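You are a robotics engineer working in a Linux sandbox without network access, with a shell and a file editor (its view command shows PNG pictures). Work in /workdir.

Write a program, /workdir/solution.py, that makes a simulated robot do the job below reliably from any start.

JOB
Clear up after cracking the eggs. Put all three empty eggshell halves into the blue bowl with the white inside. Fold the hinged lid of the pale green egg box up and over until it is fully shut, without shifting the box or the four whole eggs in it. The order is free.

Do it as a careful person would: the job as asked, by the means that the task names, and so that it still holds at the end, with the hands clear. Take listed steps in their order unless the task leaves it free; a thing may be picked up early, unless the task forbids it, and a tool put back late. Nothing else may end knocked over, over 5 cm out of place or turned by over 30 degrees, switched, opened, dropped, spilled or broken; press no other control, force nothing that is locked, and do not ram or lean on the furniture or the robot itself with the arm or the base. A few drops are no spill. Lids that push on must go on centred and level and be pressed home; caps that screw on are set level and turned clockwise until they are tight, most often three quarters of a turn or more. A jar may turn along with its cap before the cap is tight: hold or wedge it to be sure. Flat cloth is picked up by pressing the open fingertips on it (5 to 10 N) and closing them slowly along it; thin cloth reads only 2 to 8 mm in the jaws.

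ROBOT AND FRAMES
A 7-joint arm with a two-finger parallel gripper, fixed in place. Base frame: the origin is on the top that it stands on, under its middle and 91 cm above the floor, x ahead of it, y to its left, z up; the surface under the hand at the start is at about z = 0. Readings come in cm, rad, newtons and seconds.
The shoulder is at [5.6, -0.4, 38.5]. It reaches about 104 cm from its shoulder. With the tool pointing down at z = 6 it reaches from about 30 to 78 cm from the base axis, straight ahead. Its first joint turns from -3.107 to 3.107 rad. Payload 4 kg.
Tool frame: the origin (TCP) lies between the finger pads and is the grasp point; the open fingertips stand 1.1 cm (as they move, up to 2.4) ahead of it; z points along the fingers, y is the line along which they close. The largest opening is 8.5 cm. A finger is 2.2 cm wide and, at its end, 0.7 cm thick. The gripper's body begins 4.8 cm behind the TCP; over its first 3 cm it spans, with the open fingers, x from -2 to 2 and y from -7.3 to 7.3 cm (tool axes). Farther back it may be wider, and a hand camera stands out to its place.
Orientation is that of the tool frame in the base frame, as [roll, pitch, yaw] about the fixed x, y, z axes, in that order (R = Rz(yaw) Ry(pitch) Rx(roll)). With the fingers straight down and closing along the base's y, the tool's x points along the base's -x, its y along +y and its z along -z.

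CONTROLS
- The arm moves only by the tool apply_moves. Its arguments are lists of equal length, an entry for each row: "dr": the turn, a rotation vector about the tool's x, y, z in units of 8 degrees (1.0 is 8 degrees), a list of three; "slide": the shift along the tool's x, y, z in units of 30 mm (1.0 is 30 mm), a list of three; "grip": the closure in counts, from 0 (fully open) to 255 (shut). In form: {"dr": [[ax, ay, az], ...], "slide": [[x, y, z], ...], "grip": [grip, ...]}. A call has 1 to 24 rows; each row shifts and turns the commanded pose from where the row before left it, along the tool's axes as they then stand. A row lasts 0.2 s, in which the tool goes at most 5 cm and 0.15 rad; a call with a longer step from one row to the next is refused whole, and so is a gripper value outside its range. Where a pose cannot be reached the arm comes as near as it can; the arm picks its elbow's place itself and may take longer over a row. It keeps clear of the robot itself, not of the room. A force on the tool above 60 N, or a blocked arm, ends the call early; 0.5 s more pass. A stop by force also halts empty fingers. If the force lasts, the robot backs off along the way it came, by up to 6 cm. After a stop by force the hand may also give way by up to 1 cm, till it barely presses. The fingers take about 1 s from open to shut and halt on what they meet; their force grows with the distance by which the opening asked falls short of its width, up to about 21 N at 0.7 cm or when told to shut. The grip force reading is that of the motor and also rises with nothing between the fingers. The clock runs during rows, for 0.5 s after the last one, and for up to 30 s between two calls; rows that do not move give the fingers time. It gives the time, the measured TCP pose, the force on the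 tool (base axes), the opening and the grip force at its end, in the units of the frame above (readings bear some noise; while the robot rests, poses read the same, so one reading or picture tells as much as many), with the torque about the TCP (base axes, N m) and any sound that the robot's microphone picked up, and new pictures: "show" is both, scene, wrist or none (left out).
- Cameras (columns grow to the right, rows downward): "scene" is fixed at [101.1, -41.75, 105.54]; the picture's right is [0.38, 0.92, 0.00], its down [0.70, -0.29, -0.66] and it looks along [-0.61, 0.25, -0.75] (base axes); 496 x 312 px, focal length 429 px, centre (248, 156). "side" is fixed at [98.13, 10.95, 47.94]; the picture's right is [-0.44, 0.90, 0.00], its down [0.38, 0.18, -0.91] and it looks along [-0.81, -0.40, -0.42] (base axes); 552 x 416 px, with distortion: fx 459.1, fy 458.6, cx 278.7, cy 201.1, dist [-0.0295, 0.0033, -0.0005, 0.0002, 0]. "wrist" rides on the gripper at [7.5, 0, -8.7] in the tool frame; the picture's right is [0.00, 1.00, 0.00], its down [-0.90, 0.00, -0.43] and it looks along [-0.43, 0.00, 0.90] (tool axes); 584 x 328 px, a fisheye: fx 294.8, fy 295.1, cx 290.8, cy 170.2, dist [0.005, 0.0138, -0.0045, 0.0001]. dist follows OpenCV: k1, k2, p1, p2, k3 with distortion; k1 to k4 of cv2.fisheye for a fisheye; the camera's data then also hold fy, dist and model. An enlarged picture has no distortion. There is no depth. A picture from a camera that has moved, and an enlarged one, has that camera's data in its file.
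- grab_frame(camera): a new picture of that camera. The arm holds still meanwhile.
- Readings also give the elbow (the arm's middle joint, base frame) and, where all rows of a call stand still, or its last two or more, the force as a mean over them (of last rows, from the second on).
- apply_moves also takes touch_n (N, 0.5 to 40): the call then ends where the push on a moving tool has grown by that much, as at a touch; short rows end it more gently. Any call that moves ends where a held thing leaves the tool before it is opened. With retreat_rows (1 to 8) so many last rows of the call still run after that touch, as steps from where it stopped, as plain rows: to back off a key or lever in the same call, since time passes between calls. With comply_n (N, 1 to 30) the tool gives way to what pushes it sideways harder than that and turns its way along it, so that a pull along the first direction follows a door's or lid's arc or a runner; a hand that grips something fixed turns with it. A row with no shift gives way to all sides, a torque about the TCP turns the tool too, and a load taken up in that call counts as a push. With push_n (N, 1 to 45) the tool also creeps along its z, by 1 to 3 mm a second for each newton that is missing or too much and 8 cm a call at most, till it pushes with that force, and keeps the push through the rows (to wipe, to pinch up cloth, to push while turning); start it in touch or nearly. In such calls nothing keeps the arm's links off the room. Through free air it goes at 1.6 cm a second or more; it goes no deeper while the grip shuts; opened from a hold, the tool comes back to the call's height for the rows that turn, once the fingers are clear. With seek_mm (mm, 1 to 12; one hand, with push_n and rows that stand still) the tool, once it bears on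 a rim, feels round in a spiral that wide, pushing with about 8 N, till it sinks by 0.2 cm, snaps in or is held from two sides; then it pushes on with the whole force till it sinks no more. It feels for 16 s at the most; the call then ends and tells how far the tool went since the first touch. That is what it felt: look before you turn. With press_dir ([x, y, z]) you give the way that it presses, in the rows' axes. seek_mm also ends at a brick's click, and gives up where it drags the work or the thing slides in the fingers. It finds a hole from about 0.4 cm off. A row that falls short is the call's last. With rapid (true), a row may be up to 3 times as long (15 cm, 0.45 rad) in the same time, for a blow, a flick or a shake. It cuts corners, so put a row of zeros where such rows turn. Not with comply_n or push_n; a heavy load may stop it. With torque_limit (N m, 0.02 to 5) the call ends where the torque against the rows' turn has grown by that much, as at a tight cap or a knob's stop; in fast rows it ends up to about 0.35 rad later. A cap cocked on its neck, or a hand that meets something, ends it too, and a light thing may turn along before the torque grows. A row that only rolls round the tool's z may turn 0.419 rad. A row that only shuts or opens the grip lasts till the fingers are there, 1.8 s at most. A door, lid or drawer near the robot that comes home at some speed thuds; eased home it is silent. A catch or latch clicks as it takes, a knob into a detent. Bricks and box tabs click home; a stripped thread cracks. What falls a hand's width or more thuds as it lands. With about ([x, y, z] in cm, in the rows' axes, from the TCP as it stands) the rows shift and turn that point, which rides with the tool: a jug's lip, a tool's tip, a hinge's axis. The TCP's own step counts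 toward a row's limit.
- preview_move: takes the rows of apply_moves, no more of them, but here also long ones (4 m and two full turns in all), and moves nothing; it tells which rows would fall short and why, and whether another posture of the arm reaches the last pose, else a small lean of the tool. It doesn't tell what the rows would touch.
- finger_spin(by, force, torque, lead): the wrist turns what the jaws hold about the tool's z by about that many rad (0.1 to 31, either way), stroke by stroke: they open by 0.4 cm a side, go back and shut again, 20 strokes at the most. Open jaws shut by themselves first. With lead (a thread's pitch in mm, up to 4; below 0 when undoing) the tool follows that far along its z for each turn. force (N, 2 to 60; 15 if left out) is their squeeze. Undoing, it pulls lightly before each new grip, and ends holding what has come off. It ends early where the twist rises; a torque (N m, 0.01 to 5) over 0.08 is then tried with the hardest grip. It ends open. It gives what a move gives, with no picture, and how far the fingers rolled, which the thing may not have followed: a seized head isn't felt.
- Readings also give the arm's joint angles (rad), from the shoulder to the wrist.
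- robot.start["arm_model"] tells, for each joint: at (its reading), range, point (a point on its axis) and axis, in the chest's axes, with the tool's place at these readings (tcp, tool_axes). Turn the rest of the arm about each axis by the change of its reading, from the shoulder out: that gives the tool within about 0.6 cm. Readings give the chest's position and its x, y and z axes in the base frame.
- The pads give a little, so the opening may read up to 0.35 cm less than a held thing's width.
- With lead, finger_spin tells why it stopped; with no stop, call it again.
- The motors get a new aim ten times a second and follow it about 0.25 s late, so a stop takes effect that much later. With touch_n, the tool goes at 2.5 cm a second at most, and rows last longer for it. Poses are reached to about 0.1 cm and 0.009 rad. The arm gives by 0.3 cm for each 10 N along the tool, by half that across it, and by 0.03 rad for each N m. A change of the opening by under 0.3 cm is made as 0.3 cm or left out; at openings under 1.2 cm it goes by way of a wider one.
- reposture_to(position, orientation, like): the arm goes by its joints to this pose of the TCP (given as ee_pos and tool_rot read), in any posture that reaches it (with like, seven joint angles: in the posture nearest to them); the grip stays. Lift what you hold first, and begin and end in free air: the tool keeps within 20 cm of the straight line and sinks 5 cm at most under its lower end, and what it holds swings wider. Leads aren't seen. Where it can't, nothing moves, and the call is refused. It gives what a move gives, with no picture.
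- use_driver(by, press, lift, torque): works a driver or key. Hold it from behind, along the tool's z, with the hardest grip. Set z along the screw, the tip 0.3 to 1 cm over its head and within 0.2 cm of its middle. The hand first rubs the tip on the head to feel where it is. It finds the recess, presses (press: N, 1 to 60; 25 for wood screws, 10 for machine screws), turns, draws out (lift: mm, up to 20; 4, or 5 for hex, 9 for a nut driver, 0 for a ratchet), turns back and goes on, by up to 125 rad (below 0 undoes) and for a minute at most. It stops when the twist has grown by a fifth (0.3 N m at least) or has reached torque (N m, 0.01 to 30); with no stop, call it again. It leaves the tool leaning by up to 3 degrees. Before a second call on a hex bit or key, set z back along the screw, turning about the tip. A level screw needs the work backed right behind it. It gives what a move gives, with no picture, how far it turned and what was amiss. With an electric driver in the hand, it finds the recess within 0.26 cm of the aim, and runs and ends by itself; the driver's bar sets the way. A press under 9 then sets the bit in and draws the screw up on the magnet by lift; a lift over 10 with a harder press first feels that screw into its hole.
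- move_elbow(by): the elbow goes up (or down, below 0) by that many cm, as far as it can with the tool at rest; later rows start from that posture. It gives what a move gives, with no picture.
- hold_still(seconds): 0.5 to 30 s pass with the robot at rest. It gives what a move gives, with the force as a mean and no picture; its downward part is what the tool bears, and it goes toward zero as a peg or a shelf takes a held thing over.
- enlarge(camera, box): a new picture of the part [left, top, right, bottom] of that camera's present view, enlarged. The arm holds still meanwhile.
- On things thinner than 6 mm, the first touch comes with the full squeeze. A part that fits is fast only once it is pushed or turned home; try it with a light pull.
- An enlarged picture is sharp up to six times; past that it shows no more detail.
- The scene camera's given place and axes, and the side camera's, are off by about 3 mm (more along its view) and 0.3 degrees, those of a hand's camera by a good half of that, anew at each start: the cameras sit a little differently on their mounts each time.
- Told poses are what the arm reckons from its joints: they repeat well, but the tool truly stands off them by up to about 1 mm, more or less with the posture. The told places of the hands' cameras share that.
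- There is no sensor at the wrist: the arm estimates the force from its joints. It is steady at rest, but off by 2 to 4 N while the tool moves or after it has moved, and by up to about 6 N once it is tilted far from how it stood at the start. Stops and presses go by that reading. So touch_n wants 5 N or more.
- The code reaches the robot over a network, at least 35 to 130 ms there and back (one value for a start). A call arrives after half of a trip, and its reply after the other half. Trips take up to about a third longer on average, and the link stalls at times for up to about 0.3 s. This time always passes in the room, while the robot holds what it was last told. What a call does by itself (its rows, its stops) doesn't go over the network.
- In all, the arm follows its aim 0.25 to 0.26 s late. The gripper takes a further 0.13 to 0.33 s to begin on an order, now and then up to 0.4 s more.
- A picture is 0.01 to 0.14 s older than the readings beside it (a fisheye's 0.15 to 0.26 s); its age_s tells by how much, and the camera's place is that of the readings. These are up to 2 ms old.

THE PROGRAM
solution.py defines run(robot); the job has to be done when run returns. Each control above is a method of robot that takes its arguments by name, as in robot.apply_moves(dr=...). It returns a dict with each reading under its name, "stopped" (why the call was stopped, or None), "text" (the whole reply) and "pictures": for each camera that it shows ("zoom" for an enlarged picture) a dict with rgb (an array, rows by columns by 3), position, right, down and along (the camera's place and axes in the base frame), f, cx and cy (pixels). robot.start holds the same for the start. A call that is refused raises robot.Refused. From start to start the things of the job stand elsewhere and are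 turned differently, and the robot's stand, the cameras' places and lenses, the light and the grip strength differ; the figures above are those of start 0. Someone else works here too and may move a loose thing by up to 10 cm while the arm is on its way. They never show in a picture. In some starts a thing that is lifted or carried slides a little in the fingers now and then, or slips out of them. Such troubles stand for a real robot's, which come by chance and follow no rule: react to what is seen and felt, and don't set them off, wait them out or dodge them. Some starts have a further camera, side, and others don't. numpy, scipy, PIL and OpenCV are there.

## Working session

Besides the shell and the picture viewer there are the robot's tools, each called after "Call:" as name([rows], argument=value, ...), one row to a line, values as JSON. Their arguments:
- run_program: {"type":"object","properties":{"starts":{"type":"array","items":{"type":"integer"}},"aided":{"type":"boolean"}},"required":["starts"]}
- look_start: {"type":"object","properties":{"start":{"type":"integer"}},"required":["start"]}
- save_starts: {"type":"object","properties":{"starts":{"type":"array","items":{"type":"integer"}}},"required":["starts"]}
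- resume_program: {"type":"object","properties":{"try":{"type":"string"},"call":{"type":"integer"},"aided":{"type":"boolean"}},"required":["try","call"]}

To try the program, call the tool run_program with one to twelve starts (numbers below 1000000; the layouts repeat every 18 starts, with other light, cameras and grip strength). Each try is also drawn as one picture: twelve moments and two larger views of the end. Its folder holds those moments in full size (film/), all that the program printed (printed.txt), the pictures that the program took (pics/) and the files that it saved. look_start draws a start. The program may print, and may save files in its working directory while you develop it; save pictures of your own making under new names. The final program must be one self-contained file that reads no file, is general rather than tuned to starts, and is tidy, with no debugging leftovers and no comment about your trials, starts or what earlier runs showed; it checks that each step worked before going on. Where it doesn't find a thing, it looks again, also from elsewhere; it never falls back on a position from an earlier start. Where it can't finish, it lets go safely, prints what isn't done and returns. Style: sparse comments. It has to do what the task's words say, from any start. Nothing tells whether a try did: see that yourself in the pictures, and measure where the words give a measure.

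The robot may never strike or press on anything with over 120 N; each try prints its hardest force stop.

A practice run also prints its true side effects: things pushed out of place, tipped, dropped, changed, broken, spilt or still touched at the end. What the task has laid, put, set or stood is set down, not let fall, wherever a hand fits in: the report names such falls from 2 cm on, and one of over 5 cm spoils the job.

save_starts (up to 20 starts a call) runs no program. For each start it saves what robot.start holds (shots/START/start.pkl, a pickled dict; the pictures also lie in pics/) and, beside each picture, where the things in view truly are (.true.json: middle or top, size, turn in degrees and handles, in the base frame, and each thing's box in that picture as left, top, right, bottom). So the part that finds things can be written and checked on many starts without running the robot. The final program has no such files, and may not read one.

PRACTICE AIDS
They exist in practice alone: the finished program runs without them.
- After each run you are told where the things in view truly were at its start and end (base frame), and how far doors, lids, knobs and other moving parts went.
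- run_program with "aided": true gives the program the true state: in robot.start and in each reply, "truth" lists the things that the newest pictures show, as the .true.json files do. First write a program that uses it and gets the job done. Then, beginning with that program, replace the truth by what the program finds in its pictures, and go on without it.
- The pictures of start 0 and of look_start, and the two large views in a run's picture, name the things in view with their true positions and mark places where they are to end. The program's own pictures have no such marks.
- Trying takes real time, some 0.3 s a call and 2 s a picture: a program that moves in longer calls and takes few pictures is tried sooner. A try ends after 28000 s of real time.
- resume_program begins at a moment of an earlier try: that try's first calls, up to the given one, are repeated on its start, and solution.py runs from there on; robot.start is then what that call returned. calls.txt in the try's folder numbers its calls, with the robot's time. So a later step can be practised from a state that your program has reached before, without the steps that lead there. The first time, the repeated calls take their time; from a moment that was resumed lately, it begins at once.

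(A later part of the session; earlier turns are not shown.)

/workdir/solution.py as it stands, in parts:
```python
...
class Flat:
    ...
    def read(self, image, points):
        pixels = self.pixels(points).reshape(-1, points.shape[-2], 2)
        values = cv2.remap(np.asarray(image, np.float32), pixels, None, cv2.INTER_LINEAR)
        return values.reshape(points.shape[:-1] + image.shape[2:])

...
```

```bash
cd /workdir && sed -n 1,480p solution.py
```

```text
"""Shuts the egg box and puts three eggshell halves into the blue bowl. Lengths in cm, angles in degrees."""
from collections import namedtuple
from functools import cached_property
from itertools import product

import cv2
import numpy as np
from scipy.optimize import minimize
from scipy.spatial.transform import Rotation

UP = np.array([0.0, 0.0, 1.0])
AXES = ("right", "down", "along")

SHELLS, SHELL_R, SHELL_H = 3, 2.0, 2.5
BOWL_R, BOWL_H, BOWL_FLOOR = 7.4, 6.7, 0.8
BOWL_WALL = np.array([[0, 0.65], [3.3, 0.65], [5.25, 2.5], [6.6, 4.5], [7.3, 6.6]])
BOX_DEPTH, BOX_HALF, HINGE_Z, LID_H, LID_TAPER, LID_OPEN = 10.4, 7.65, 3.5, 3.4, 0.9, 150.0
CUP_R, CUPS = 2.3, np.array(list(product((2.75, 7.75), (-5.05, 0, 5.05), (-0.1,))))
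POSTS = (1.9, 17.6, (3.7, 2.4)), (5.9, 14.5, (4.5, 6.6))  # bottle and jug: radius and height of the top, widths

Box = namedtuple("Box", "x y yaw lid")  # middle of the hinge, heading of the front, angle of the lid
Post = namedtuple("Post", "top widths")
Ring = namedtuple("Ring", "middle score flats")


def heading(angle):
    a = np.radians(angle)
    return np.stack([np.cos(a), np.sin(a), 0 * a], -1)


def span(half, step):
    n = round(half / step)
    return np.arange(-n, n + 1) * step


def lattice(centre, half, step, z):
    x, y = np.meshgrid(centre[0] + span(half, step), centre[1] + span(half, step))
    return np.stack([x, y, np.full_like(x, z)], -1).astype(np.float32)


def apart(a, b):
    return np.linalg.norm(np.asarray(a)[..., :2] - np.asarray(b)[..., :2], axis=-1)


def circle(radius):
    return radius * heading(np.arange(0, 360, 7.5))


def box_frame(box, lid):
    """Origin and axes (rows: away from the hinge, along it, up) of the tray, or of the lid at an angle."""
    front, c, s = heading(box.yaw), np.cos(np.radians(lid)), np.sin(np.radians(lid))
    return np.array([box.x, box.y, HINGE_Z]), np.array([c * front + s * UP, np.cross(UP, front), c * UP - s * front])


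def from_box(box, points, lid=0.0):
    origin, axes = box_frame(box, lid)
    return origin + np.asarray(points) @ axes


def to_box(box, points, lid=0.0):
    origin, axes = box_frame(box, lid)
    return (points - origin) @ axes.T


def lid_outline(height):
    """The lid's rounded outline at a height over its rim."""
    around = circle(1.0) @ Rotation.from_euler("z", 3, degrees=True).as_matrix()
    half = np.array([BOX_DEPTH / 2, BOX_HALF, 0]) - LID_TAPER * height / LID_H
    return half * around / ((around ** 8).sum(-1, keepdims=True)) ** (1 / 8) + [BOX_DEPTH / 2, 0, height]


# ---- Seeing. A view is a list of pictures from one place, the finest last.

def project(picture, points):
    d = np.float32(points) - np.float32(picture["position"])
    x, y, z = (d @ np.float32(picture[axis]) for axis in AXES)
    if picture.get("model") == "fisheye":
        r = np.hypot(x, y) + 1e-6
        t = np.arctan2(r, z)
        scale = t * np.polyval(np.float32([*picture["dist"][::-1], 1]), t * t) / r
    else:
        scale = 1 / np.maximum(z, 1e-3)
    return np.stack([picture["f"] * x * scale + picture["cx"],
                     picture.get("fy", picture["f"]) * y * scale + picture["cy"]], -1).astype(np.float32)


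def sample(view, points, step):
    """Log colours at a sheet of points that lie a step apart, and which of them are in view."""
    colour, seen = np.zeros(points.shape, np.float32), np.zeros(points.shape[:2], bool)
    for picture in view:
        pixels = project(picture, points) - 0.5
        height, width = picture["rgb"].shape[:2]
        inside = cv2.inRange(pixels, (2, 2), (width - 3, height - 3)) > 0
        if inside.any():
            blur = max(0.6, 0.35 * step * picture["f"] / (picture["position"][2] - points[0, 0, 2]))
            image = cv2.GaussianBlur(np.log(picture["rgb"].astype(np.float32) + 8), (0, 0), float(blur))
            colour[inside] = cv2.remap(image, pixels, None, cv2.INTER_LINEAR)[inside]
            seen |= inside
    return colour, seen


def tint(colour):
    """Redness and yellowness, whatever the brightness."""
    return colour[..., :2] - colour[..., 1:]


def smooth(image, sigma):
    return cv2.GaussianBlur(image, (0, 0), sigma)


class Flat:
    """A view laid on a level plane."""

    def __init__(self, view, centre, half, step, z):
        points = lattice(centre, half, step, z)
        self.eye, self.corner, self.step, self.z = np.float32(view[0]["position"]), points[0, 0, :2], step, z
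        self.colour, self.seen = sample(view, points, step)

    @cached_property
    def edges(self):
        """Edges as vectors of twice their angle, about one long wherever there is contrast."""
        dx, dy = (cv2.Sobel(self.colour, -1, i, 1 - i) / 8 for i in (1, 0))
        edges = np.stack([(dx * dx - dy * dy).mean(-1), (2 * dx * dy).mean(-1)], -1)
        edges /= np.linalg.norm(edges, axis=-1, keepdims=True) + 0.025 ** 2
        return smooth(edges * cv2.erode(self.seen.astype(np.uint8), np.ones((3, 3)))[..., None], 0.6)

    def pixels(self, points):
        stretch = (self.eye[2] - self.z) / (self.eye[2] - points[..., 2:])
        return np.float32((self.eye[:2] + (points[..., :2] - self.eye[:2]) * stretch - self.corner) / self.step)

    def read(self, image, points):
        pixels = self.pixels(points).reshape(-1, points.shape[-2], 2)
        values = cv2.remap(np.asarray(image, np.float32), pixels, None, cv2.INTER_LINEAR)
        return values.reshape(points.shape[:-1] + image.shape[2:])

    def grain(self):
        grey = self.colour.mean(-1)
        return np.clip(smooth(grey, 1) - smooth(grey, 3.5), -0.04, 0.04) * self.seen

    def tints(self, points):
        return tint(self.read(self.colour, points))

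    def follows(self, curves):
        """How well the edges follow closed curves, 1 at best."""
        pixels = self.pixels(curves)
        dx, dy = np.moveaxis(np.roll(pixels, 1, -2) - np.roll(pixels, -1, -2), -1, 0)
        edges = self.read(self.edges, curves)
        return ((edges[..., 0] * (dy * dy - dx * dx) - edges[..., 1] * 2 * dx * dy) / (dx * dx + dy * dy + 1e-6)).mean(-1)

    def rings(self, radius):
        """The same for a circle about every point of the plane."""
        x, y = np.meshgrid(*[span(radius + 2 * self.step, self.step)] * 2)
        band, angle = np.exp(-2 * ((np.hypot(x, y) - radius) / self.step) ** 2), 2 * np.arctan2(y, x)
        return sum(cv2.filter2D(self.edges[..., i], -1, np.float32(band * wave(angle) / band.sum()),
                                borderType=cv2.BORDER_CONSTANT) for i, wave in enumerate((np.cos, np.sin)))


def best_views(scores, count=3):
    return np.sort(scores, 0)[-count:].mean(0)


def climb(score, guess, reach, count):
    """The arguments within reach of a guess that score highest, by ever finer grids."""
    offsets = np.array(list(product(*[np.linspace(-r, r, count if r else 1) for r in reach])))
    for shrink in (1, 0.4, 0.15):
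        trials = guess + shrink * offsets
        guess = trials[np.argmax(score(trials))]
    return guess


def mount_offset(view, error):
    """The shift and turn of a camera that sits off by an error: along its three axes, then about them."""
    axes = np.array([view[0][axis] for axis in AXES])
    return np.float32(error[:3] @ axes), np.float32(Rotation.from_rotvec(np.radians(error[3:]) @ axes).as_matrix())


def remounted(view, error):
    shift, turn = mount_offset(view, error)
    return [dict(picture, position=picture["position"] + shift, **{axis: turn @ picture[axis] for axis in AXES})
            for picture in view]


def mount_error(views, centre):
    """The error of the camera's mount that makes the counter's grain match from view to view."""
    flats, points = [Flat(view, centre, 41, 0.12, 0.0) for view in views], lattice(centre, 40, 0.3, 0)
    grains = [flat.grain() for flat in flats]

    def match(error):
        offsets = [mount_offset(view, error) for view in views]
        seen = np.array([flat.read(grain, flat.eye + (points - flat.eye - shift) @ turn)
                         for flat, grain, (shift, turn) in zip(flats, grains, offsets)])
        return float((seen[1:] * seen[:-1]).sum() + (seen[2:] * seen[:-2]).sum())

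    guess = climb(lambda trials: [match(trial) for trial in trials], np.zeros(6), (0.75, 0.75, 0, 0, 0, 0), 5)
    start = dict(initial_simplex=guess + 0.3 * np.eye(7, 6), xatol=0.01, fatol=np.inf)
    return minimize(lambda error: -match(error), guess, method="Nelder-Mead", options=start).x


def ring_votes(views, radius, heights, centre, half, slack):
    """A lattice, and at each height over it how well the best views show a level circle."""
    step, votes = 0.1 if radius < 4 else 0.15, []
    points = lattice(centre, half, 2 * step, 0)
    for view in views:
        flat = Flat(view, centre, half + radius + 1, step, np.mean(heights))
        image = cv2.dilate(flat.rings(radius), np.ones((slack, slack)))
        votes.append([flat.read(image, points + np.float32(z * UP)) for z in heights])
    return points, np.array([best_views(level) for level in zip(*votes)])


def find_rings(views, radius, heights, centre, half, count):
    """The best level circles that the views agree on, each with the flats that show it best."""
    points, votes = ring_votes(views, radius, heights, centre, half, 3)
    levels, scores = votes.argmax(0), votes.max(0)
    for _ in range(count):
        peak = np.unravel_index(scores.argmax(), scores.shape)
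        guess = points[peak] + heights[levels[peak]] * UP
        scores[apart(points, guess) < 3] = -1
        near = [Flat(view, guess, radius + 1.5, 0.07, guess[2]) for view in views]
        middle = climb(lambda trials: sum(flat.follows(trials[:, None] + circle(radius)) for flat in near),
                       guess, (0.45, 0.45, 1.0 * (len(heights) > 1)), 9)
        fits = [flat.follows(middle + circle(radius)) for flat in near]
        yield Ring(middle, best_views(fits), [near[i] for i in np.argsort(fits)[-3:]])


def ring_tints(ring, radii):
    """Tints about a ring's middle: views by radii by angles."""
    return np.array([flat.tints(ring.middle + np.array([circle(r) for r in radii])) for flat in ring.flats])


def middle_tint(tints):
    return np.median(np.reshape(tints, (-1, 2)), 0)


class Counter:
    """Where the counter is bare, which is where its grain matches between views, and its tint there."""
    STEP = 0.2

    def __init__(self, views, centre, half):
        flats = [Flat(view, centre, half, self.STEP, 0.0) for view in views]
        self.points, self.bare, tints = lattice(centre, half, self.STEP, 0), np.zeros(flats[0].seen.shape, np.uint8), []
        for pair in zip(flats, flats[1:]):
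            way = (pair[1].eye - pair[0].eye)[1::-1] / apart(pair[1].eye, pair[0].eye)
            a, b = (np.clip(np.dstack(np.gradient(smooth(f.colour.mean(-1), 0.8))) @ way, -0.04, 0.04) for f in pair)
            match = 2 * smooth(a * b, 3) / (smooth(a * a + b * b, 3) + 0.006 ** 2)
            match = cv2.morphologyEx(np.uint8((match > 0.6) & pair[0].seen & pair[1].seen), cv2.MORPH_OPEN, np.ones((9, 9)))
            self.bare |= match
            tints.append(tint(pair[0].colour[match > 0]))
        self.tint = middle_tint(np.vstack(tints))


def box_curves(box):
    lid = [from_box(box, lid_outline(0), box.lid)]
    if box.lid > 90:
        return np.array(3 * lid + [from_box(box, cup + circle(CUP_R)) for cup in CUPS])
    return np.array(lid + [from_box(box, lid_outline(LID_H), box.lid)])


def fit_box(views, box):
    """The box near a guess, and how well it fits."""
    flats = [Flat(view, (box.x, box.y), 17, 0.12, HINGE_Z) for view in views]

    def fits(trials):
        curves = np.array([box_curves(Box(*trial, box.lid)) for trial in trials])
        return best_views([flat.follows(curves).mean(-1) for flat in flats])

    pose = climb(fits, np.array(box[:3]), (0.6, 0.6, 4), 7)
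    return Box(*pose, box.lid), fits([pose])[0]


def find_open_box(views, centre, half):
    """By the pattern of its six cups; the lid tells its back from its front."""
    points, (votes,) = ring_votes(views, CUP_R, [HINGE_Z], centre, half, 5)
    step, offsets, guesses = apart(points[0, 0], points[0, 1]), CUPS - CUPS.mean(0), []
    for yaw in range(0, 180, 3):
        shifts = np.round(from_box(Box(0, 0, yaw, 0), offsets) / step).astype(int)
        total = sum(np.roll(votes, (-dy, -dx), (0, 1)) for dx, dy, _ in shifts)
        guesses.append((total.max(), yaw, points.reshape(-1, 3)[total.argmax()]))
    _, yaw, middle = max(guesses, key=lambda guess: guess[0])
    boxes = [Box(*(middle - CUPS[:, 0].mean() * heading(front))[:2], front, LID_OPEN) for front in (yaw, yaw - 180)]
    return max((fit_box(views, box) for box in boxes), key=lambda fit: fit[1])


def lid_gap(views, box):
    """The slope at which the print on a nearly shut lid looks the same in the nearest views, and how alike it looks."""
    top, middle = lattice((0, 0), 6.0, 0.08, 0)[:, 28:-28], from_box(box, (BOX_DEPTH / 2, 0, LID_H))
    nearest = sorted(views, key=lambda view: apart(view[0]["position"], middle))[:3]
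    flats = [Flat(view, middle, 10, 0.08, middle[2]) for view in nearest]
    prints = [smooth(flat.colour, 0.8) - smooth(flat.colour, 3) for flat in flats]

    def match(slope, lift):
        points = from_box(box, top, slope) - from_box(box, (0, 0, 0)) + middle + lift * UP
        grain = np.array([flat.read(image, points).ravel() for flat, image in zip(flats, prints)])
        grain /= np.linalg.norm(grain, axis=1, keepdims=True) + 1e-6
        return (grain[1:] @ grain[0]).mean()

    slope, lift = climb(lambda trials: [match(*trial) for trial in trials], np.array([6, 0.6]), (12, 1.5), 13)
    return slope, match(slope, lift)


def find_bowl(views, centre, half, counter_tint):
    """The middle of the rim of the bowl that is blue outside and white inside, or None."""
    for ring in find_rings(views, BOWL_R, [BOWL_H], centre, half, 3):
        inside = middle_tint(ring_tints(ring, (5, 6))) - counter_tint
        rim = (ring_tints(ring, np.arange(7.1, 7.9, 0.1)) - counter_tint).sum(-1).min(1)
        if ring.score > 0.35 and inside[1] < -0.1 and np.percentile(rim, 20) < -0.4:
            return ring.middle
    return None


def find_posts(views, centre, half):
    """The tall things that tip easily, by their round tops."""
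    return [Post(ring.middle, widths) for radius, height, widths in POSTS
            for ring in find_rings(views, radius, [height], centre, half, 1) if ring.score > 0.42]


def find_shells(views, heights, centre, half, count, counter_tint):
    """Rings that may be shells, the surest first. Inside, a shell has about the counter's tint; outside it is brown."""
    rings, shells = [], []
    for ring in find_rings(views, SHELL_R, heights, centre, half, count):
        redness, yellowness = middle_tint(ring_tints(ring, (0.5, 1.0, 1.4))) - counter_tint
        if ring.score > 0.33 and ring.middle[2] < 6.2 and -0.08 < redness < 0.3 and -0.15 < yellowness < 0.5:
            redness, yellowness = np.moveaxis(ring_tints(ring, np.arange(0.2, 2.7, 0.1)) - counter_tint, -1, 0)
            brown = ((redness > 0.07) & (0.17 < yellowness) & (yellowness < 0.7)).mean((1, 2)).max()
            rings.append(ring._replace(score=ring.score + 0.5 * min(brown, 0.4)))
    for ring in sorted(rings, key=lambda ring: -ring.score):
        if all(apart(ring.middle, other.middle) > 3.3 for other in shells):
            shells.append(ring)
    return shells


def dome_side(ring, counter_tint):
    """Which way the brown dome of a shell on its side points; zero for any other shell."""
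    brown = np.clip((ring_tints(ring, np.arange(0.2, 2.2, 0.1)) - counter_tint).sum(-1), 0, 0.4)
    side = (brown[..., None] * circle(1)).mean((0, 1, 2))
    return side / np.linalg.norm(side) if np.linalg.norm(side) > 0.042 else np.zeros(3)


def level(flats, images, middle, radii, reach):
    """The height near a point's at which a band around it looks the same in all views."""
    band = np.float32([middle + radius * heading(np.arange(0, 360, 1.5)) for radius in radii])

    def match(lift):
        seen = np.array([flat.read(image, band + np.float32(lift * UP)).ravel() for flat, image in zip(flats, images)])
        seen -= seen.mean(1, keepdims=True)
        return np.linalg.norm((seen / (np.linalg.norm(seen, axis=1, keepdims=True) + 1e-6)).sum(0))

    return middle[2] + climb(lambda trials: [match(lift) for lift, in trials], np.zeros(1), (reach,), 21)[0]


def rim_height(views, rim):
    """How high a shell's broken edge stands over the counter."""
    near, ground = ([Flat(view, rim, *plane) for view in views] for plane in ((3.5, 0.04, rim[2]), (7, 0.07, 0.0)))
    disc = cv2.getStructuringElement(cv2.MORPH_ELLIPSE, (7, 7))
    lines = [cv2.morphologyEx(smooth(flat.colour.mean(-1), 0.6), cv2.MORPH_BLACKHAT, disc) for flat in near]
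    top = level(near, [smooth(np.minimum(line, 0.12), 3) for line in lines], rim, np.arange(1.6, 2.4, 0.04), 0.6)
    return top - level(ground, [flat.grain() for flat in ground], rim * [1, 1, 0], np.arange(3, 6, 0.1), 1.2)


# ---- Planning. A pose is the place of the grasp point and the tool's axes as columns.

SHOULDER, UPPER_ARM, FOREARM, HAND = np.array([6.0, 0.0, 38.5]), 42.08, 31.43, 30.95
CAMERA = np.array([7.5, 0.0, -8.7])
SAFE_Z, HOVER = 23.0, 9.0
GRASP_OPENING, RELEASE_OPENING = 6.2, 4.8
FOOT = 3.3  # from the grasp point to the foot of a held shell

Pose = namedtuple("Pose", "place axes")
Shell = namedtuple("Shell", "middle height dome")
Scene = namedtuple("Scene", "counter posts box bowl loose binned")


def attitude(azimuth, spin=0.0, lean=0.0, sway=0.0):
    """Fingers down and the camera outward, then spun; lean swings the fingertips outward, sway to the left."""
    return Rotation.from_euler("ZYX", [azimuth, -lean, sway], degrees=True).as_matrix() @ \
        Rotation.from_euler("ZX", [spin, 180], degrees=True).as_matrix()


def bearing(point):
    return np.degrees(np.arctan2(point[1] - SHOULDER[1], point[0] - SHOULDER[0]))


def drawn_back(pose, distance):
    return Pose(pose.place - distance * pose.axes[:, 2], pose.axes)


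def above(pose):
    """Where the way down to a pose begins."""
    x, y, z = drawn_back(pose, HOVER).place
    return Pose(np.array([x, y, max(z, SAFE_Z)]), pose.axes)


def way_down(pose):
    return [above(pose)] + [drawn_back(pose, distance) for distance in (HOVER, 6.0, 3.5, 1.5, 0.0)]


def lookout(azimuth, target=None, twist=0.0):
    """A pose high over everything, with the camera looking down; the fingers stay out of its sight of a target."""
    eye = SHOULDER * [1, 1, 0] + 38 * heading(azimuth) + 49 * UP
    inward = 0 if target is None else np.degrees(np.arctan2((eye - target) @ heading(azimuth), eye[2]))
    axes = attitude(azimuth + twist, lean=np.clip(23 - inward, -8, 18))
    return Pose(eye - axes @ CAMERA, axes)


def posture(pose):
    """Joint angles for a pose with the elbow upright, or None if it is out of reach."""
    wrist = drawn_back(pose, HAND).place - SHOULDER
    reach, q1 = np.linalg.norm(wrist), np.arctan2(wrist[1], wrist[0])
    if not (24.8 < reach < 71 and abs(q1) < 2.9):
        return None
    q2 = np.arccos(wrist[2] / reach) - np.arccos((UPPER_ARM ** 2 + reach ** 2 - FOREARM ** 2) / (2 * UPPER_ARM * reach))
    q4 = np.arccos((reach ** 2 - UPPER_ARM ** 2 - FOREARM ** 2) / (2 * UPPER_ARM * FOREARM))
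    hand, wrists = Rotation.from_euler("ZY", [q1, q2 + q4]).as_matrix().T @ pose.axes * [-1, -1, 1], []
    for sign in (1, -1):
        q5 = -np.arctan2(sign * hand[1, 2], sign * hand[0, 2])
        rest = Rotation.from_euler("z", q5).as_matrix() @ hand
        q6, q7 = np.arctan2(rest[0, 2], rest[2, 2]), -np.arctan2(rest[1, 0], rest[1, 1])
        if abs(q5) < 2.5 and abs(q6) < 1.9 and abs(q7) < 2.7:
            wrists.append((abs(q5), [q1, q2, 0.0, q4, q5, q6, q7]))
    return min(wrists)[1] if wrists else None


def fingertip(opening):
    return np.interp(opening, [0, 4, 5.8, 8.5], [2.4, 2.2, 1.9, 1.1])


def hand_balls(opening):
    """The hand as balls in the tool's frame: rows of x, y, z and radius, the pads first."""
    h, tip = opening / 2, fingertip(opening)
    knuckle = (0.6, h + 2.4, tip - 4.9)
    mirrored = [((0.7, h + 0.35, tip - 0.4), (0.7, h + 0.35, tip - 0.4), 0.45),
                ((0.5, h + 0.6, tip - 1.1), (0.5, h + 0.6, tip - 3.8), 0.65),
                ((0.6, h + 0.9, tip - 4.2), knuckle, 0.85),
                (knuckle, (0.6, 5.7 + 0.3 * min(2, h), -6.4 - 0.55 * h), 0.85),
                ((1.1, h + 0.5, tip - 4.3), (1.1, 1.2, -8), 0.85),
                ((0, 0, -6.8), (0, 2.4, -8.6), 2.0)]
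    rods = [(np.multiply(a, (x, y, 1)), np.multiply(b, (x, y, 1)), r) for a, b, r in mirrored for x in (1, -1) for y in (1, -1)]
    rods += [((0, 0, -12.5), (0, 0, -24), 3.9), ((0, 0, -26), (0, 0, -31), 5.0), ((8.1, 0, -10), (4, 0, -12), 2.1),
             ((-4.4, 0, -9.6), (-4.4, 0, -11), 1.8), ((6, -3.4, -15.4), (6, 3.4, -15.4), 1.5)]
    return np.array([[*p, r] for a, b, r in rods for p in np.linspace(a, b, 1 + round(np.linalg.norm(np.subtract(a, b)) / r))])


def outside(excess):
    """Distance from a block, given how far a point lies beyond each pair of its faces."""
    excess = np.stack(excess, -1)
    return np.linalg.norm(np.maximum(excess, 0), axis=-1) + np.minimum(excess.max(-1), 0)


def from_base(points):
    x, y, z = np.moveaxis(points, -1, 0)
    return np.min([outside([abs(x - 1.9) - 9.4, abs(y - 4) - 17, abs(z - 8.25) - 1.75]), outside([np.hypot(x, y) - 11, z - 4]),
                   outside([apart(points, SHOULDER) - 5, z - 45]), apart(points, (-4.5, 17.5)) - 2.7], 0)


def from_bowl(points, bowl):
    section = np.stack([apart(points, bowl), points[..., 2]], -1)[..., None, :] - BOWL_WALL[:-1]
    run = np.diff(BOWL_WALL, axis=0)
    along = np.clip((section * run).sum(-1) / (run * run).sum(-1), 0, 1)
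    return np.linalg.norm(section - along[..., None] * run, axis=-1).min(-1) - 0.15


def from_post(points, post):
    z = points[..., 2]
    return outside([apart(points, post.top) - np.interp(z, [0, post.top[2]], post.widths), z - post.top[2]])


def from_tray(points, box):
    u, v, n = np.moveaxis(to_box(box, points), -1, 0)
    return outside([abs(u - BOX_DEPTH / 2) - BOX_DEPTH / 2, abs(v) - BOX_HALF, n - 2.4])


def from_lid(points, box):
    u, v, n = np.moveaxis(to_box(box, points, box.lid), -1, 0)
    taper = LID_TAPER * np.clip(n / LID_H, 0, 1)
    return outside([abs(u - BOX_DEPTH / 2) - BOX_DEPTH / 2 + taper, abs(v) - BOX_HALF + taper, abs(n - LID_H / 2) - LID_H / 2])


class Room:
    """How near the hand comes to the things that are known, and how far it reaches over ground that is not bare."""

    def __init__(self, scene, shells, box):
```

```bash
cd /workdir && sed -n 480,930p solution.py
```

```text
    def __init__(self, scene, shells, box):
        self.shells, self.posts, self.bowl, self.box = shells, scene.posts, scene.bowl, box
        points = scene.counter.points
        known = (scene.counter.bare > 0) | (from_base(points + 8 * UP) < 0) | (from_base(points) < 0)
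        for shell in scene.loose:
            known |= apart(points, shell.middle) < 3.5
        if scene.bowl is not None:
            known |= apart(points, scene.bowl) < BOWL_R + 0.5
        if scene.box is not None:
            known |= np.minimum(from_tray(points, scene.box), from_lid(points + 6 * UP, scene.box)) < 1.5
        inward, outward = (cv2.distanceTransform(np.uint8(mask), cv2.DIST_L2, 5) for mask in (known, ~known))
        self.free, self.corner = (inward - outward) * Counter.STEP, points[0, 0, :2]

    def judge(self, poses, balls):
        """The least clearance over the poses, and a cost for going near anything light or unknown."""
        points, radii = np.array([pose.place + balls[:, :3] @ pose.axes.T for pose in poses]), balls[:, 3]
        light = [np.linalg.norm(points - (shell - 0.7 * UP), axis=-1) - SHELL_R - 0.1 for shell in self.shells]
        light += [from_post(points, post) - 0.7 for post in self.posts]
        firm = [from_base(points)]
        if self.bowl is not None:
            firm.append(from_bowl(points, self.bowl))
        if self.box is not None:
            firm += [from_tray(points, self.box), from_lid(points, self.box)]
        cells = np.clip((points[..., :2] - self.corner) / Counter.STEP, 0, len(self.free) - 1).astype(int)
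        intrusion, low = np.clip(radii + 1 - self.free[cells[..., 1], cells[..., 0]], 0, 4), points[..., 2] - radii
        risk = (intrusion * (low < 3.5)).max() + 0.4 * (intrusion * (low < 19)).max()
        risk += sum(10 * max(0, 0.5 - (distance - radii).min()) for distance in light)
        return (np.min(light + firm, 0) - radii).min(), risk


def best_pose(room, options, opening, least, plenty):
    """Of poses with a cost each, the one that is best to go down to; None if none has the least clearance."""
    balls, best, best_cost = hand_balls(opening), None, np.inf
    for pose, cost in sorted(options, key=lambda option: option[1]):
        if cost >= best_cost:
            break
        way = way_down(pose)
        if all(posture(step) for step in way):
            clearance, risk = room.judge(way, balls)
            cost += risk + 4 * max(0, plenty - clearance) ** 1.5
            if clearance > least and cost < best_cost:
                best, best_cost = pose, cost
    return best


def grasp_pose(middle, axes):
    return drawn_back(Pose(np.array([*middle[:2], max(middle[2], 2.1) - 0.5]), axes), 0.9)


def awkwardness(axes, spin, lean, sway):
    slope = np.degrees(np.arcsin(axes[2, 1]))
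    return (spin / 150) ** 2 + (lean / 22) ** 2 + (sway / 10) ** 2 + (slope / 9) ** 2


def plan_grasp(scene, shell, failed):
    """A grasp across the shell's rim with room for the hand, closing along another line than the failed ones."""
    options = []
    for angles in product(range(-135, 136, 15), range(-36, 31, 6), range(-24, 25, 8)):
        axes = attitude(bearing(shell.middle), *angles)
        closing = axes[:, 1]
        cost = 8 * (shell.dome @ closing) ** 2 + sum(1.5 * (pose.axes[:, 1] @ closing) ** 4 for pose in failed)
        if abs(closing[2]) < 0.25:
            options.append((grasp_pose(shell.middle, axes), cost + awkwardness(axes, *angles)))
    room = Room(scene, [other.middle for other in scene.loose if other is not shell], scene.box)
    return best_pose(room, options, GRASP_OPENING, -0.2, 1.5)


def plan_set_down(scene):
    """A pose that stands the shell on one of three evenly spaced spots of the bowl's floor, clear of the others."""
    angles, to_come = np.arange(-180, 180, 5), max(0, SHELLS - 1 - len(scene.binned))
    # Only the last shell may stand at the foot of the wall, as the others keep it from toppling inward.
    spots = scene.bowl * [1, 1, 0] + (2.35 if to_come else 2.6) * heading(bearing(scene.bowl) + angles) + BOWL_FLOOR * UP
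    crowding = sum((16 * np.maximum(0, 4.6 - apart(spots, shell)) ** 2 for shell in scene.binned), np.zeros(len(spots)))
    # On the far side the wrist cannot turn the camera inward, so that it has to overhang the bowl.
    later = np.sort([np.roll(crowding + 3 * (abs(angles) < 35), third * len(angles) // 3) for third in (1, 2)], 0)
    options = []
    for angle, spot, cost in zip(angles, spots, crowding + later[:to_come].sum(0)):
        for (spin, overhang), lean in product(((angle % 360 - 180, 0), (angle, 3)), range(-24, 1, 4)):
            axes = attitude(bearing(scene.bowl), spin, lean)
            options.append((drawn_back(Pose(spot, axes), FOOT), cost + overhang + awkwardness(axes, spin, 2 * lean, 0)))
    return best_pose(Room(scene, scene.binned, scene.box), options, RELEASE_OPENING, -3.0, 0.0)


def lid_path(box, side):
    """Poses of the shut fingers that go in under one end of the lid and follow it over."""
    axes, poses = attitude(box.yaw, -90 * side, sway=-46 * side), []
    for angle in range(155, 0, -10):
        tip = (8.1, side * min(6.2, angle / 14), 5.4)
        poses.append(drawn_back(Pose(from_box(box, tip, angle), axes), fingertip(0)))
    return poses


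def plan_lid(scene):
    """The end of the lid (1 left, -1 right) with more room for the hand, or None if both are blocked."""
    room, costs = Room(scene, [shell.middle for shell in scene.loose], None), {}
    for side in (1, -1):
        path = lid_path(scene.box, side)
        way = way_down(path[0]) + path
        clearance, risk = room.judge(way, hand_balls(0))
        if clearance > 0.2 and all(posture(step) for step in way):
            costs[side] = risk + max(0, 1.5 - clearance)
    return min(costs, key=costs.get, default=None)


# ---- Moving

class Stuck(Exception):
    """A move did not go as planned."""


class Arm:
    def __init__(self, robot):
        self.robot, self.grip, self.mount = robot, 0, np.zeros(6)
        self.note(robot.start)

    def note(self, reply):
        self.reply = reply
        self.pose = Pose(np.array(reply["ee_pos"], float), Rotation.from_euler("xyz", reply["tool_rot"]).as_matrix())
        return reply["stopped"]

    def follow(self, poses, step=4.0, **options):
        """Goes through the poses on straight lines; returns why it was stopped, if it was."""
        (place, axes), turns, slides = self.pose, [], []
        for pose in poses:
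            turn = Rotation.from_matrix(axes.T @ pose.axes).as_rotvec()
            rows = int(max(1, np.ceil(np.linalg.norm(pose.place - place) / step), np.ceil(np.linalg.norm(turn) / 0.13)))
            for _ in range(rows):
                turns.append((np.degrees(turn) / rows / 8).tolist())
                slides.append((axes.T @ (pose.place - place) / rows / 3).tolist())
                axes = axes @ Rotation.from_rotvec(turn / rows).as_matrix()
            place = pose.place
        for i in range(0, len(turns), 24):
            rows = dict(dr=turns[i:i + 24], slide=slides[i:i + 24], grip=[self.grip] * len(turns[i:i + 24]))
            if self.note(self.robot.apply_moves(**rows, **options)):
                break
        return self.reply["stopped"]

    def distance(self, pose):
        return np.linalg.norm(pose.place - self.pose.place)

    def go(self, *poses, **options):
        stopped = self.follow(poses, **options)
        if stopped and "left the tool" in stopped:
            stopped = self.follow(poses[-1:], **options)
        if self.distance(poses[-1]) > 1.0:
            raise Stuck(stopped or "the arm fell short")

    def swing(self, pose):
        """Goes through free air, and ends with the elbow upright."""
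        try:
            self.note(self.robot.reposture_to(position=pose.place.tolist(), like=posture(pose),
                                              orientation=Rotation.from_matrix(pose.axes).as_euler("xyz").tolist()))
        except self.robot.Refused:
            self.follow([pose])
        if self.distance(pose) > 1.0:
            raise Stuck(self.reply["stopped"] or "the arm fell short")

    def shifted(self, shift):
        return Pose(self.pose.place + shift, self.pose.axes)

    def feel(self, goal, near, force=6, step=0.4):
        """Goes toward a goal until it is near it or meets something twice at one place; returns the way left."""
        last, held = np.inf, self.holds()
        while self.follow([goal], step=step, touch_n=force) and held == self.holds() and near < self.distance(goal) < last - 0.4:
            last = self.distance(goal)
            self.follow([self.shifted(0.6 * (self.pose.place - goal.place) / last)])
        return self.distance(goal)

    def ease_off(self):
        if self.reply["stopped"]:
            self.follow([drawn_back(self.pose, 0.3)])

    def set_opening(self, opening):
        self.grip = int(np.interp(opening, [0, 2.5, 4.0, 6.2, 8.5], [255, 180, 135, 70, 0]))
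        self.note(self.robot.apply_moves(dr=[[0, 0, 0]], slide=[[0, 0, 0]], grip=[self.grip]))

    def holds(self):
        return self.reply["gripper_force"] > 5 and self.reply["gripper_width"] > 1.5

    def view(self, boxes):
        self.note(self.robot.hold_still(seconds=0.5))
        whole = self.robot.grab_frame(camera="wrist")["pictures"]["wrist"]
        parts = [[int(round(edge)) for edge in box] for box in boxes(whole)]
        return remounted([whole] + [self.robot.enlarge(camera="wrist", box=part)["pictures"]["zoom"] for part in parts], self.mount)

    def wide_view(self):
        def tiles(picture):
            height, width = picture["rgb"].shape[:2]
            side = 0.6 * height
            return [(x, y, x + side, y + side) for x, y in ((width / 2 - side, 0), (width / 2, 0), ((width - side) / 2, height - side))]
        return self.view(tiles)

    def close_view(self, point, radius):
        def around(picture):
            pixels = np.clip(project(picture, point + circle(radius)), 0, picture["rgb"].shape[1::-1])
            return [(*pixels.min(0), *pixels.max(0))] if np.ptp(pixels, axis=0).min() > 30 else []
        return self.view(around)


# ---- The job

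class Job:
    CENTRE, HALF = (24.0, -18.0), 46.0
    SWEEPS = np.arange(-112, 22, 19), np.arange(-141, 50, 19), np.arange(-135, 45, 16)
    SHUT = 5.0

    def __init__(self, robot):
        self.arm, self.troubles = Arm(robot), (Stuck, robot.Refused)
        self.box, self.doubted_box, self.lid_tries = None, None, 0
        self.inspected = []  # pairs of a place and the shell there, if any
        self.failed = []     # grasps that came to nothing
        self.laid = []       # where the shells that were laid lie, from the bowl's middle
        self.source = None   # where the shell in the fingers came from

    def leave_start(self):
        """Draws the wrist in before rising, as there may be a shelf overhead."""
        place, axes = self.arm.pose
        azimuth, goal = bearing(place), lookout(bearing(place))
        spin = np.degrees(np.arctan2(axes[1, 0], axes[0, 0])) - azimuth
        self.arm.follow([Pose(place + min(4, goal.place[2] - place[2]) * UP, attitude(azimuth, spin, 28)),
                         Pose(goal.place + 3 * heading(azimuth), attitude(azimuth, spin, 18))])

    def rise(self):
        arm = self.arm
        if arm.pose.place[2] < SAFE_Z - 1:
            arm.go(drawn_back(arm.pose, 5), above(arm.pose))

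    def withdraw(self):
        self.rise()
        self.arm.swing(lookout(bearing(self.arm.pose.place)))

    def approach(self, pose, opening):
        self.arm.swing(lookout(bearing(pose.place)))
        self.arm.set_opening(opening)
        self.arm.swing(above(pose))
        self.arm.go(drawn_back(pose, HOVER))

    def tour(self, poses, look):
        """The views from a row of poses, beginning at its nearer end."""
        views = []
        for pose in poses[::1 if self.arm.distance(poses[0]) < self.arm.distance(poses[-1]) else -1]:
            self.arm.swing(pose)
            views.append(look())
        return views

    def survey(self, azimuths):
        arm, area = self.arm, (self.CENTRE, self.HALF)
        self.withdraw()
        if not arm.holds():
            arm.set_opening(8.5)
        twist = 0 if arm.mount.any() else 15
        views = self.tour([lookout(azimuth, twist=twist * (-1) ** i) for i, azimuth in enumerate(azimuths)], arm.wide_view)
        if twist:
            arm.mount = mount_error(views, self.CENTRE)
            views = [remounted(view, arm.mount) for view in views]
        counter = Counter(views, *area)
        self.track_box(views)
        bowl = find_bowl(views, *area, counter.tint)
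        rings = find_shells(views, np.arange(1.4, 6), *area, 30, counter.tint)
        places = [ring.middle for ring in rings if from_base(ring.middle) > 0]
        places = [place for place in places if self.box is None or from_tray(place, self.box) > 0]
        binned = [place for place in places if bowl is not None and apart(place, bowl) < BOWL_R - 1][:SHELLS]
        places = [place for place in places if bowl is None or apart(place, bowl) > BOWL_R - 1]
        count = SHELLS - max(arm.holds(), min(len(binned), len(self.laid)))
        return Scene(counter, find_posts(views, *area), self.box, bowl, self.loose_shells(places, count, counter.tint), binned)

    def track_box(self, views):
        box, fit = find_open_box(views, self.CENTRE, self.HALF)
        if fit > 0.55:
            self.box = box
        elif self.box is not None:
            box, fit = fit_box(views, self.box._replace(lid=0))
            gap, match = lid_gap(views, box)
            if match > 0.5:
                self.box = box._replace(lid=max(0, gap))

    def loose_shells(self, places, count, counter_tint):
        """Those of the places that prove to hold a shell. Shells that stand on the counter come last, the lowest first."""
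        shells = []
        for place in places[:count + 3]:
            shell = self.inspect(place, counter_tint) if len(shells) < count else None
            if shell and all(apart(shell.middle, other.middle) > 3 for other in shells):
                shells.append(shell)
        return sorted(shells, key=lambda shell: shell.height)

    def inspect(self, place, counter_tint):
        """The shell at a place as close views from five sides show it, or None."""
        for known, shell in self.inspected:
            if apart(known, place) < 0.8:
                return shell
        azimuths = np.clip(bearing(place), -110, 10) + np.arange(-40, 41, 20)
        views = self.tour([lookout(azimuth, place) for azimuth in azimuths], lambda: self.arm.close_view(place, 7))
        rings, shell = find_shells(views, np.arange(1.4, 6), place, 3.5, 3, counter_tint), None
        if rings and rings[0].score > 0.42:
            rim = rings[0].middle
            shell = Shell(rim, rim_height(views, rim) if rim[2] < 3.8 else 0, dome_side(rings[0], counter_tint))
        self.inspected.append((place, shell))
        return shell

    def check_box(self, box):
        """One close view may call for a new survey, but does not overrule two that agree."""
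        if box.lid == LID_OPEN and not (self.doubted_box and apart(self.doubted_box, box) < 0.5):
            near, fit = fit_box([self.arm.close_view(from_box(box, (0, 0, 0)), 13)], box)
            if fit < 0.48 or apart(near, box) > 0.6:
                self.doubted_box = box
                raise Stuck("the egg box is not where it was")

    def shut_lid(self, box, side):
        arm, path = self.arm, lid_path(box, side)
        self.approach(path[0], 0.2)
        self.check_box(box)
        self.lid_tries += 1
        if arm.feel(path[0], 0.5) > 0.8:
            raise Stuck("no room under the lid")
        self.box = box._replace(lid=90)
        arm.go(*path[1:], step=0.7, touch_n=12)
        left = arm.feel(arm.shifted(-3.0 * UP), 1.6, force=3 + 3 * self.lid_tries, step=0.2)
        if 0.5 < left < 1.6:
            self.box = box._replace(lid=0)
        arm.go(arm.shifted(5 * UP), arm.shifted(22 * UP))

    def pick(self, middle, pose, first_try, counter_tint):
        arm = self.arm
        self.inspected = [(place, known) for place, known in self.inspected if apart(place, middle) > 5]
        self.failed.append(pose)
        self.approach(pose, GRASP_OPENING)
        rings = find_shells([arm.close_view(middle, 5)], [max(middle[2], 1.2)], middle, 1.2, 1, counter_tint)
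        if rings and rings[0].score > 0.4:
            pose = grasp_pose(rings[0].middle, pose.axes)
        elif first_try:
            raise Stuck("the shell is not where it was")
        arm.go(drawn_back(pose, 6.5))
        if arm.feel(pose, 0.3) > 1.2:
            raise Stuck("the fingers met something beside the shell")
        arm.ease_off()
        for opening in (3.4, 2.8, 2.2):
            arm.set_opening(opening)
            if arm.reply["gripper_force"] > 12:
                break
        self.source = arm.pose
        self.rise()
        self.check_hold()
        self.failed.pop()

    def check_hold(self):
        if not self.arm.holds():
            raise Stuck("the shell is not in the fingers")

    def set_down(self, scene):
        arm, others = self.arm, list(scene.binned)
        unseen = [scene.bowl + offset for offset in self.laid if all(apart(scene.bowl + offset, other) > 2.5 for other in others)]
        others += unseen[:max(0, len(self.laid) - len(others))]
        self.laid = [other - scene.bowl for other in others[:len(self.laid)]]
        for last_try in (False, False, True):
            pose = plan_set_down(scene._replace(binned=others))
            if pose is None:
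                raise Stuck("no way into the bowl")
            arm.swing(above(pose))
            self.check_hold()
            bowl = find_bowl([arm.close_view(scene.bowl, 10)], scene.bowl, 3, scene.counter.tint)
            if bowl is None or apart(bowl, scene.bowl) > 1.5:
                raise Stuck("the bowl is not where it was")
            pose = Pose(pose.place + bowl - scene.bowl, pose.axes)
            arm.go(drawn_back(pose, HOVER), drawn_back(pose, 7))
            self.check_hold()
            left, spot = arm.feel(pose, 0.6), drawn_back(pose, -FOOT).place + SHELL_H * UP
            self.check_hold()
            if left < 1.6 or last_try and left < 3:
                self.let_go()
                self.laid.append(spot - bowl)
                return
            others.append(spot)
            self.rise()
        raise Stuck("no room in the bowl")

    def let_go(self):
        self.arm.ease_off()
        self.arm.set_opening(RELEASE_OPENING)

    def put_back(self):
        self.withdraw()
        self.arm.swing(above(self.source))
        self.arm.go(drawn_back(self.source, HOVER), drawn_back(self.source, 6))
        self.arm.feel(drawn_back(self.source, -1), 1.0)
        self.let_go()

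    def advance(self, scene):
        """Does the next thing that can be done, and tells whether there was any."""
        if not self.arm.holds():
            side = scene.box and scene.box.lid > self.SHUT and self.lid_tries < 4 and plan_lid(scene)
            if side:
                self.shut_lid(scene.box, side)
                return True
            for shell in scene.loose if scene.bowl is not None else []:
                failed = [pose for pose in self.failed if apart(pose.place, shell.middle) < 2.5]
                pose = len(failed) < 5 and plan_grasp(scene, shell, failed)
                if pose:
                    self.pick(shell.middle, pose, not failed, scene.counter.tint)
                    break
        if scene.bowl is None or not self.arm.holds():
            return False
        self.set_down(scene)
        return True

    def left_to_do(self, scene):
        left = []
        if scene.box is None or scene.box.lid > self.SHUT:
            left.append("the egg box was not found" if scene.box is None else "the egg box is not shut")
        missing = max(len(scene.loose) + self.arm.holds(), SHELLS - max(len(scene.binned), len(self.laid)))
        if missing or scene.bowl is None:
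            left.append("the bowl was not found" if scene.bowl is None else f"{missing} of the shells not in the bowl")
        return left

    def work(self):
        """Looks and acts in turn; returns what is left to do."""
        left, searches = ["nothing could be looked at"], 0
        for _ in range(16):
            try:
                scene = self.survey(self.SWEEPS[searches])
                left = self.left_to_do(scene)
                if left and self.advance(scene):
                    continue
                searches, self.inspected = searches + 1, []
                if not left or searches == len(self.SWEEPS):
                    break
            except self.troubles as trouble:
                print("Looking again:", trouble)
        return left

    def finish(self):
        try:
            if self.arm.holds():
                self.put_back()
            self.withdraw()
        except self.troubles as trouble:
            print("The hand is not clear:", trouble)


def run(robot):
    job = Job(robot)
    job.leave_start()
    left = job.work()
    job.finish()
    print("Not done: " + "; ".join(left) if left else "The shells are in the bowl and the egg box is shut.")
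```

```bash
cd /workdir && python3 - <<'E'
import ast,re,collections
src=open('solution.py').read()
t=ast.parse(src)
defs=[]
for n in ast.walk(t):
    if isinstance(n,(ast.FunctionDef,ast.ClassDef)): defs.append(n.name)
    if isinstance(n,ast.Name) and isinstance(n.ctx,ast.Store): defs.append(n.id)
    if isinstance(n,ast.alias): defs.append(n.asname or n.name)
    if isinstance(n,ast.Attribute) and isinstance(n.ctx,ast.Store): defs.append(n.attr)
    if isinstance(n,ast.arg): defs.append(n.arg)
for d in sorted(set(defs)):
    if len(re.findall(r'\b'+re.escape(d)+r'\b',src))<2: print('once',d)
for f in ast.walk(t):
    if isinstance(f,ast.FunctionDef):
        st={n.id for n in ast.walk(f) if isinstance(n,ast.Name) and isinstance(n.ctx,ast.Store)}|{a.arg for a in f.args.args}
        ld={n.id for n in ast.walk(f) if isinstance(n,ast.Name) and isinstance(n.ctx,ast.Load)}
        u=st-ld-{'_','self'}
        if u: print(f.name,u)
print(max(len(l) for l in src.splitlines()))
print([w for w in ('truth','open(','_say','pickle','imwrite','start0') if w in src])
E
md5sum solution.py; cp solution.py dev/final_031.py
```

```text
136
[]
3ac3697037782b1e0703a42b43cb8e1a  solution.py
```

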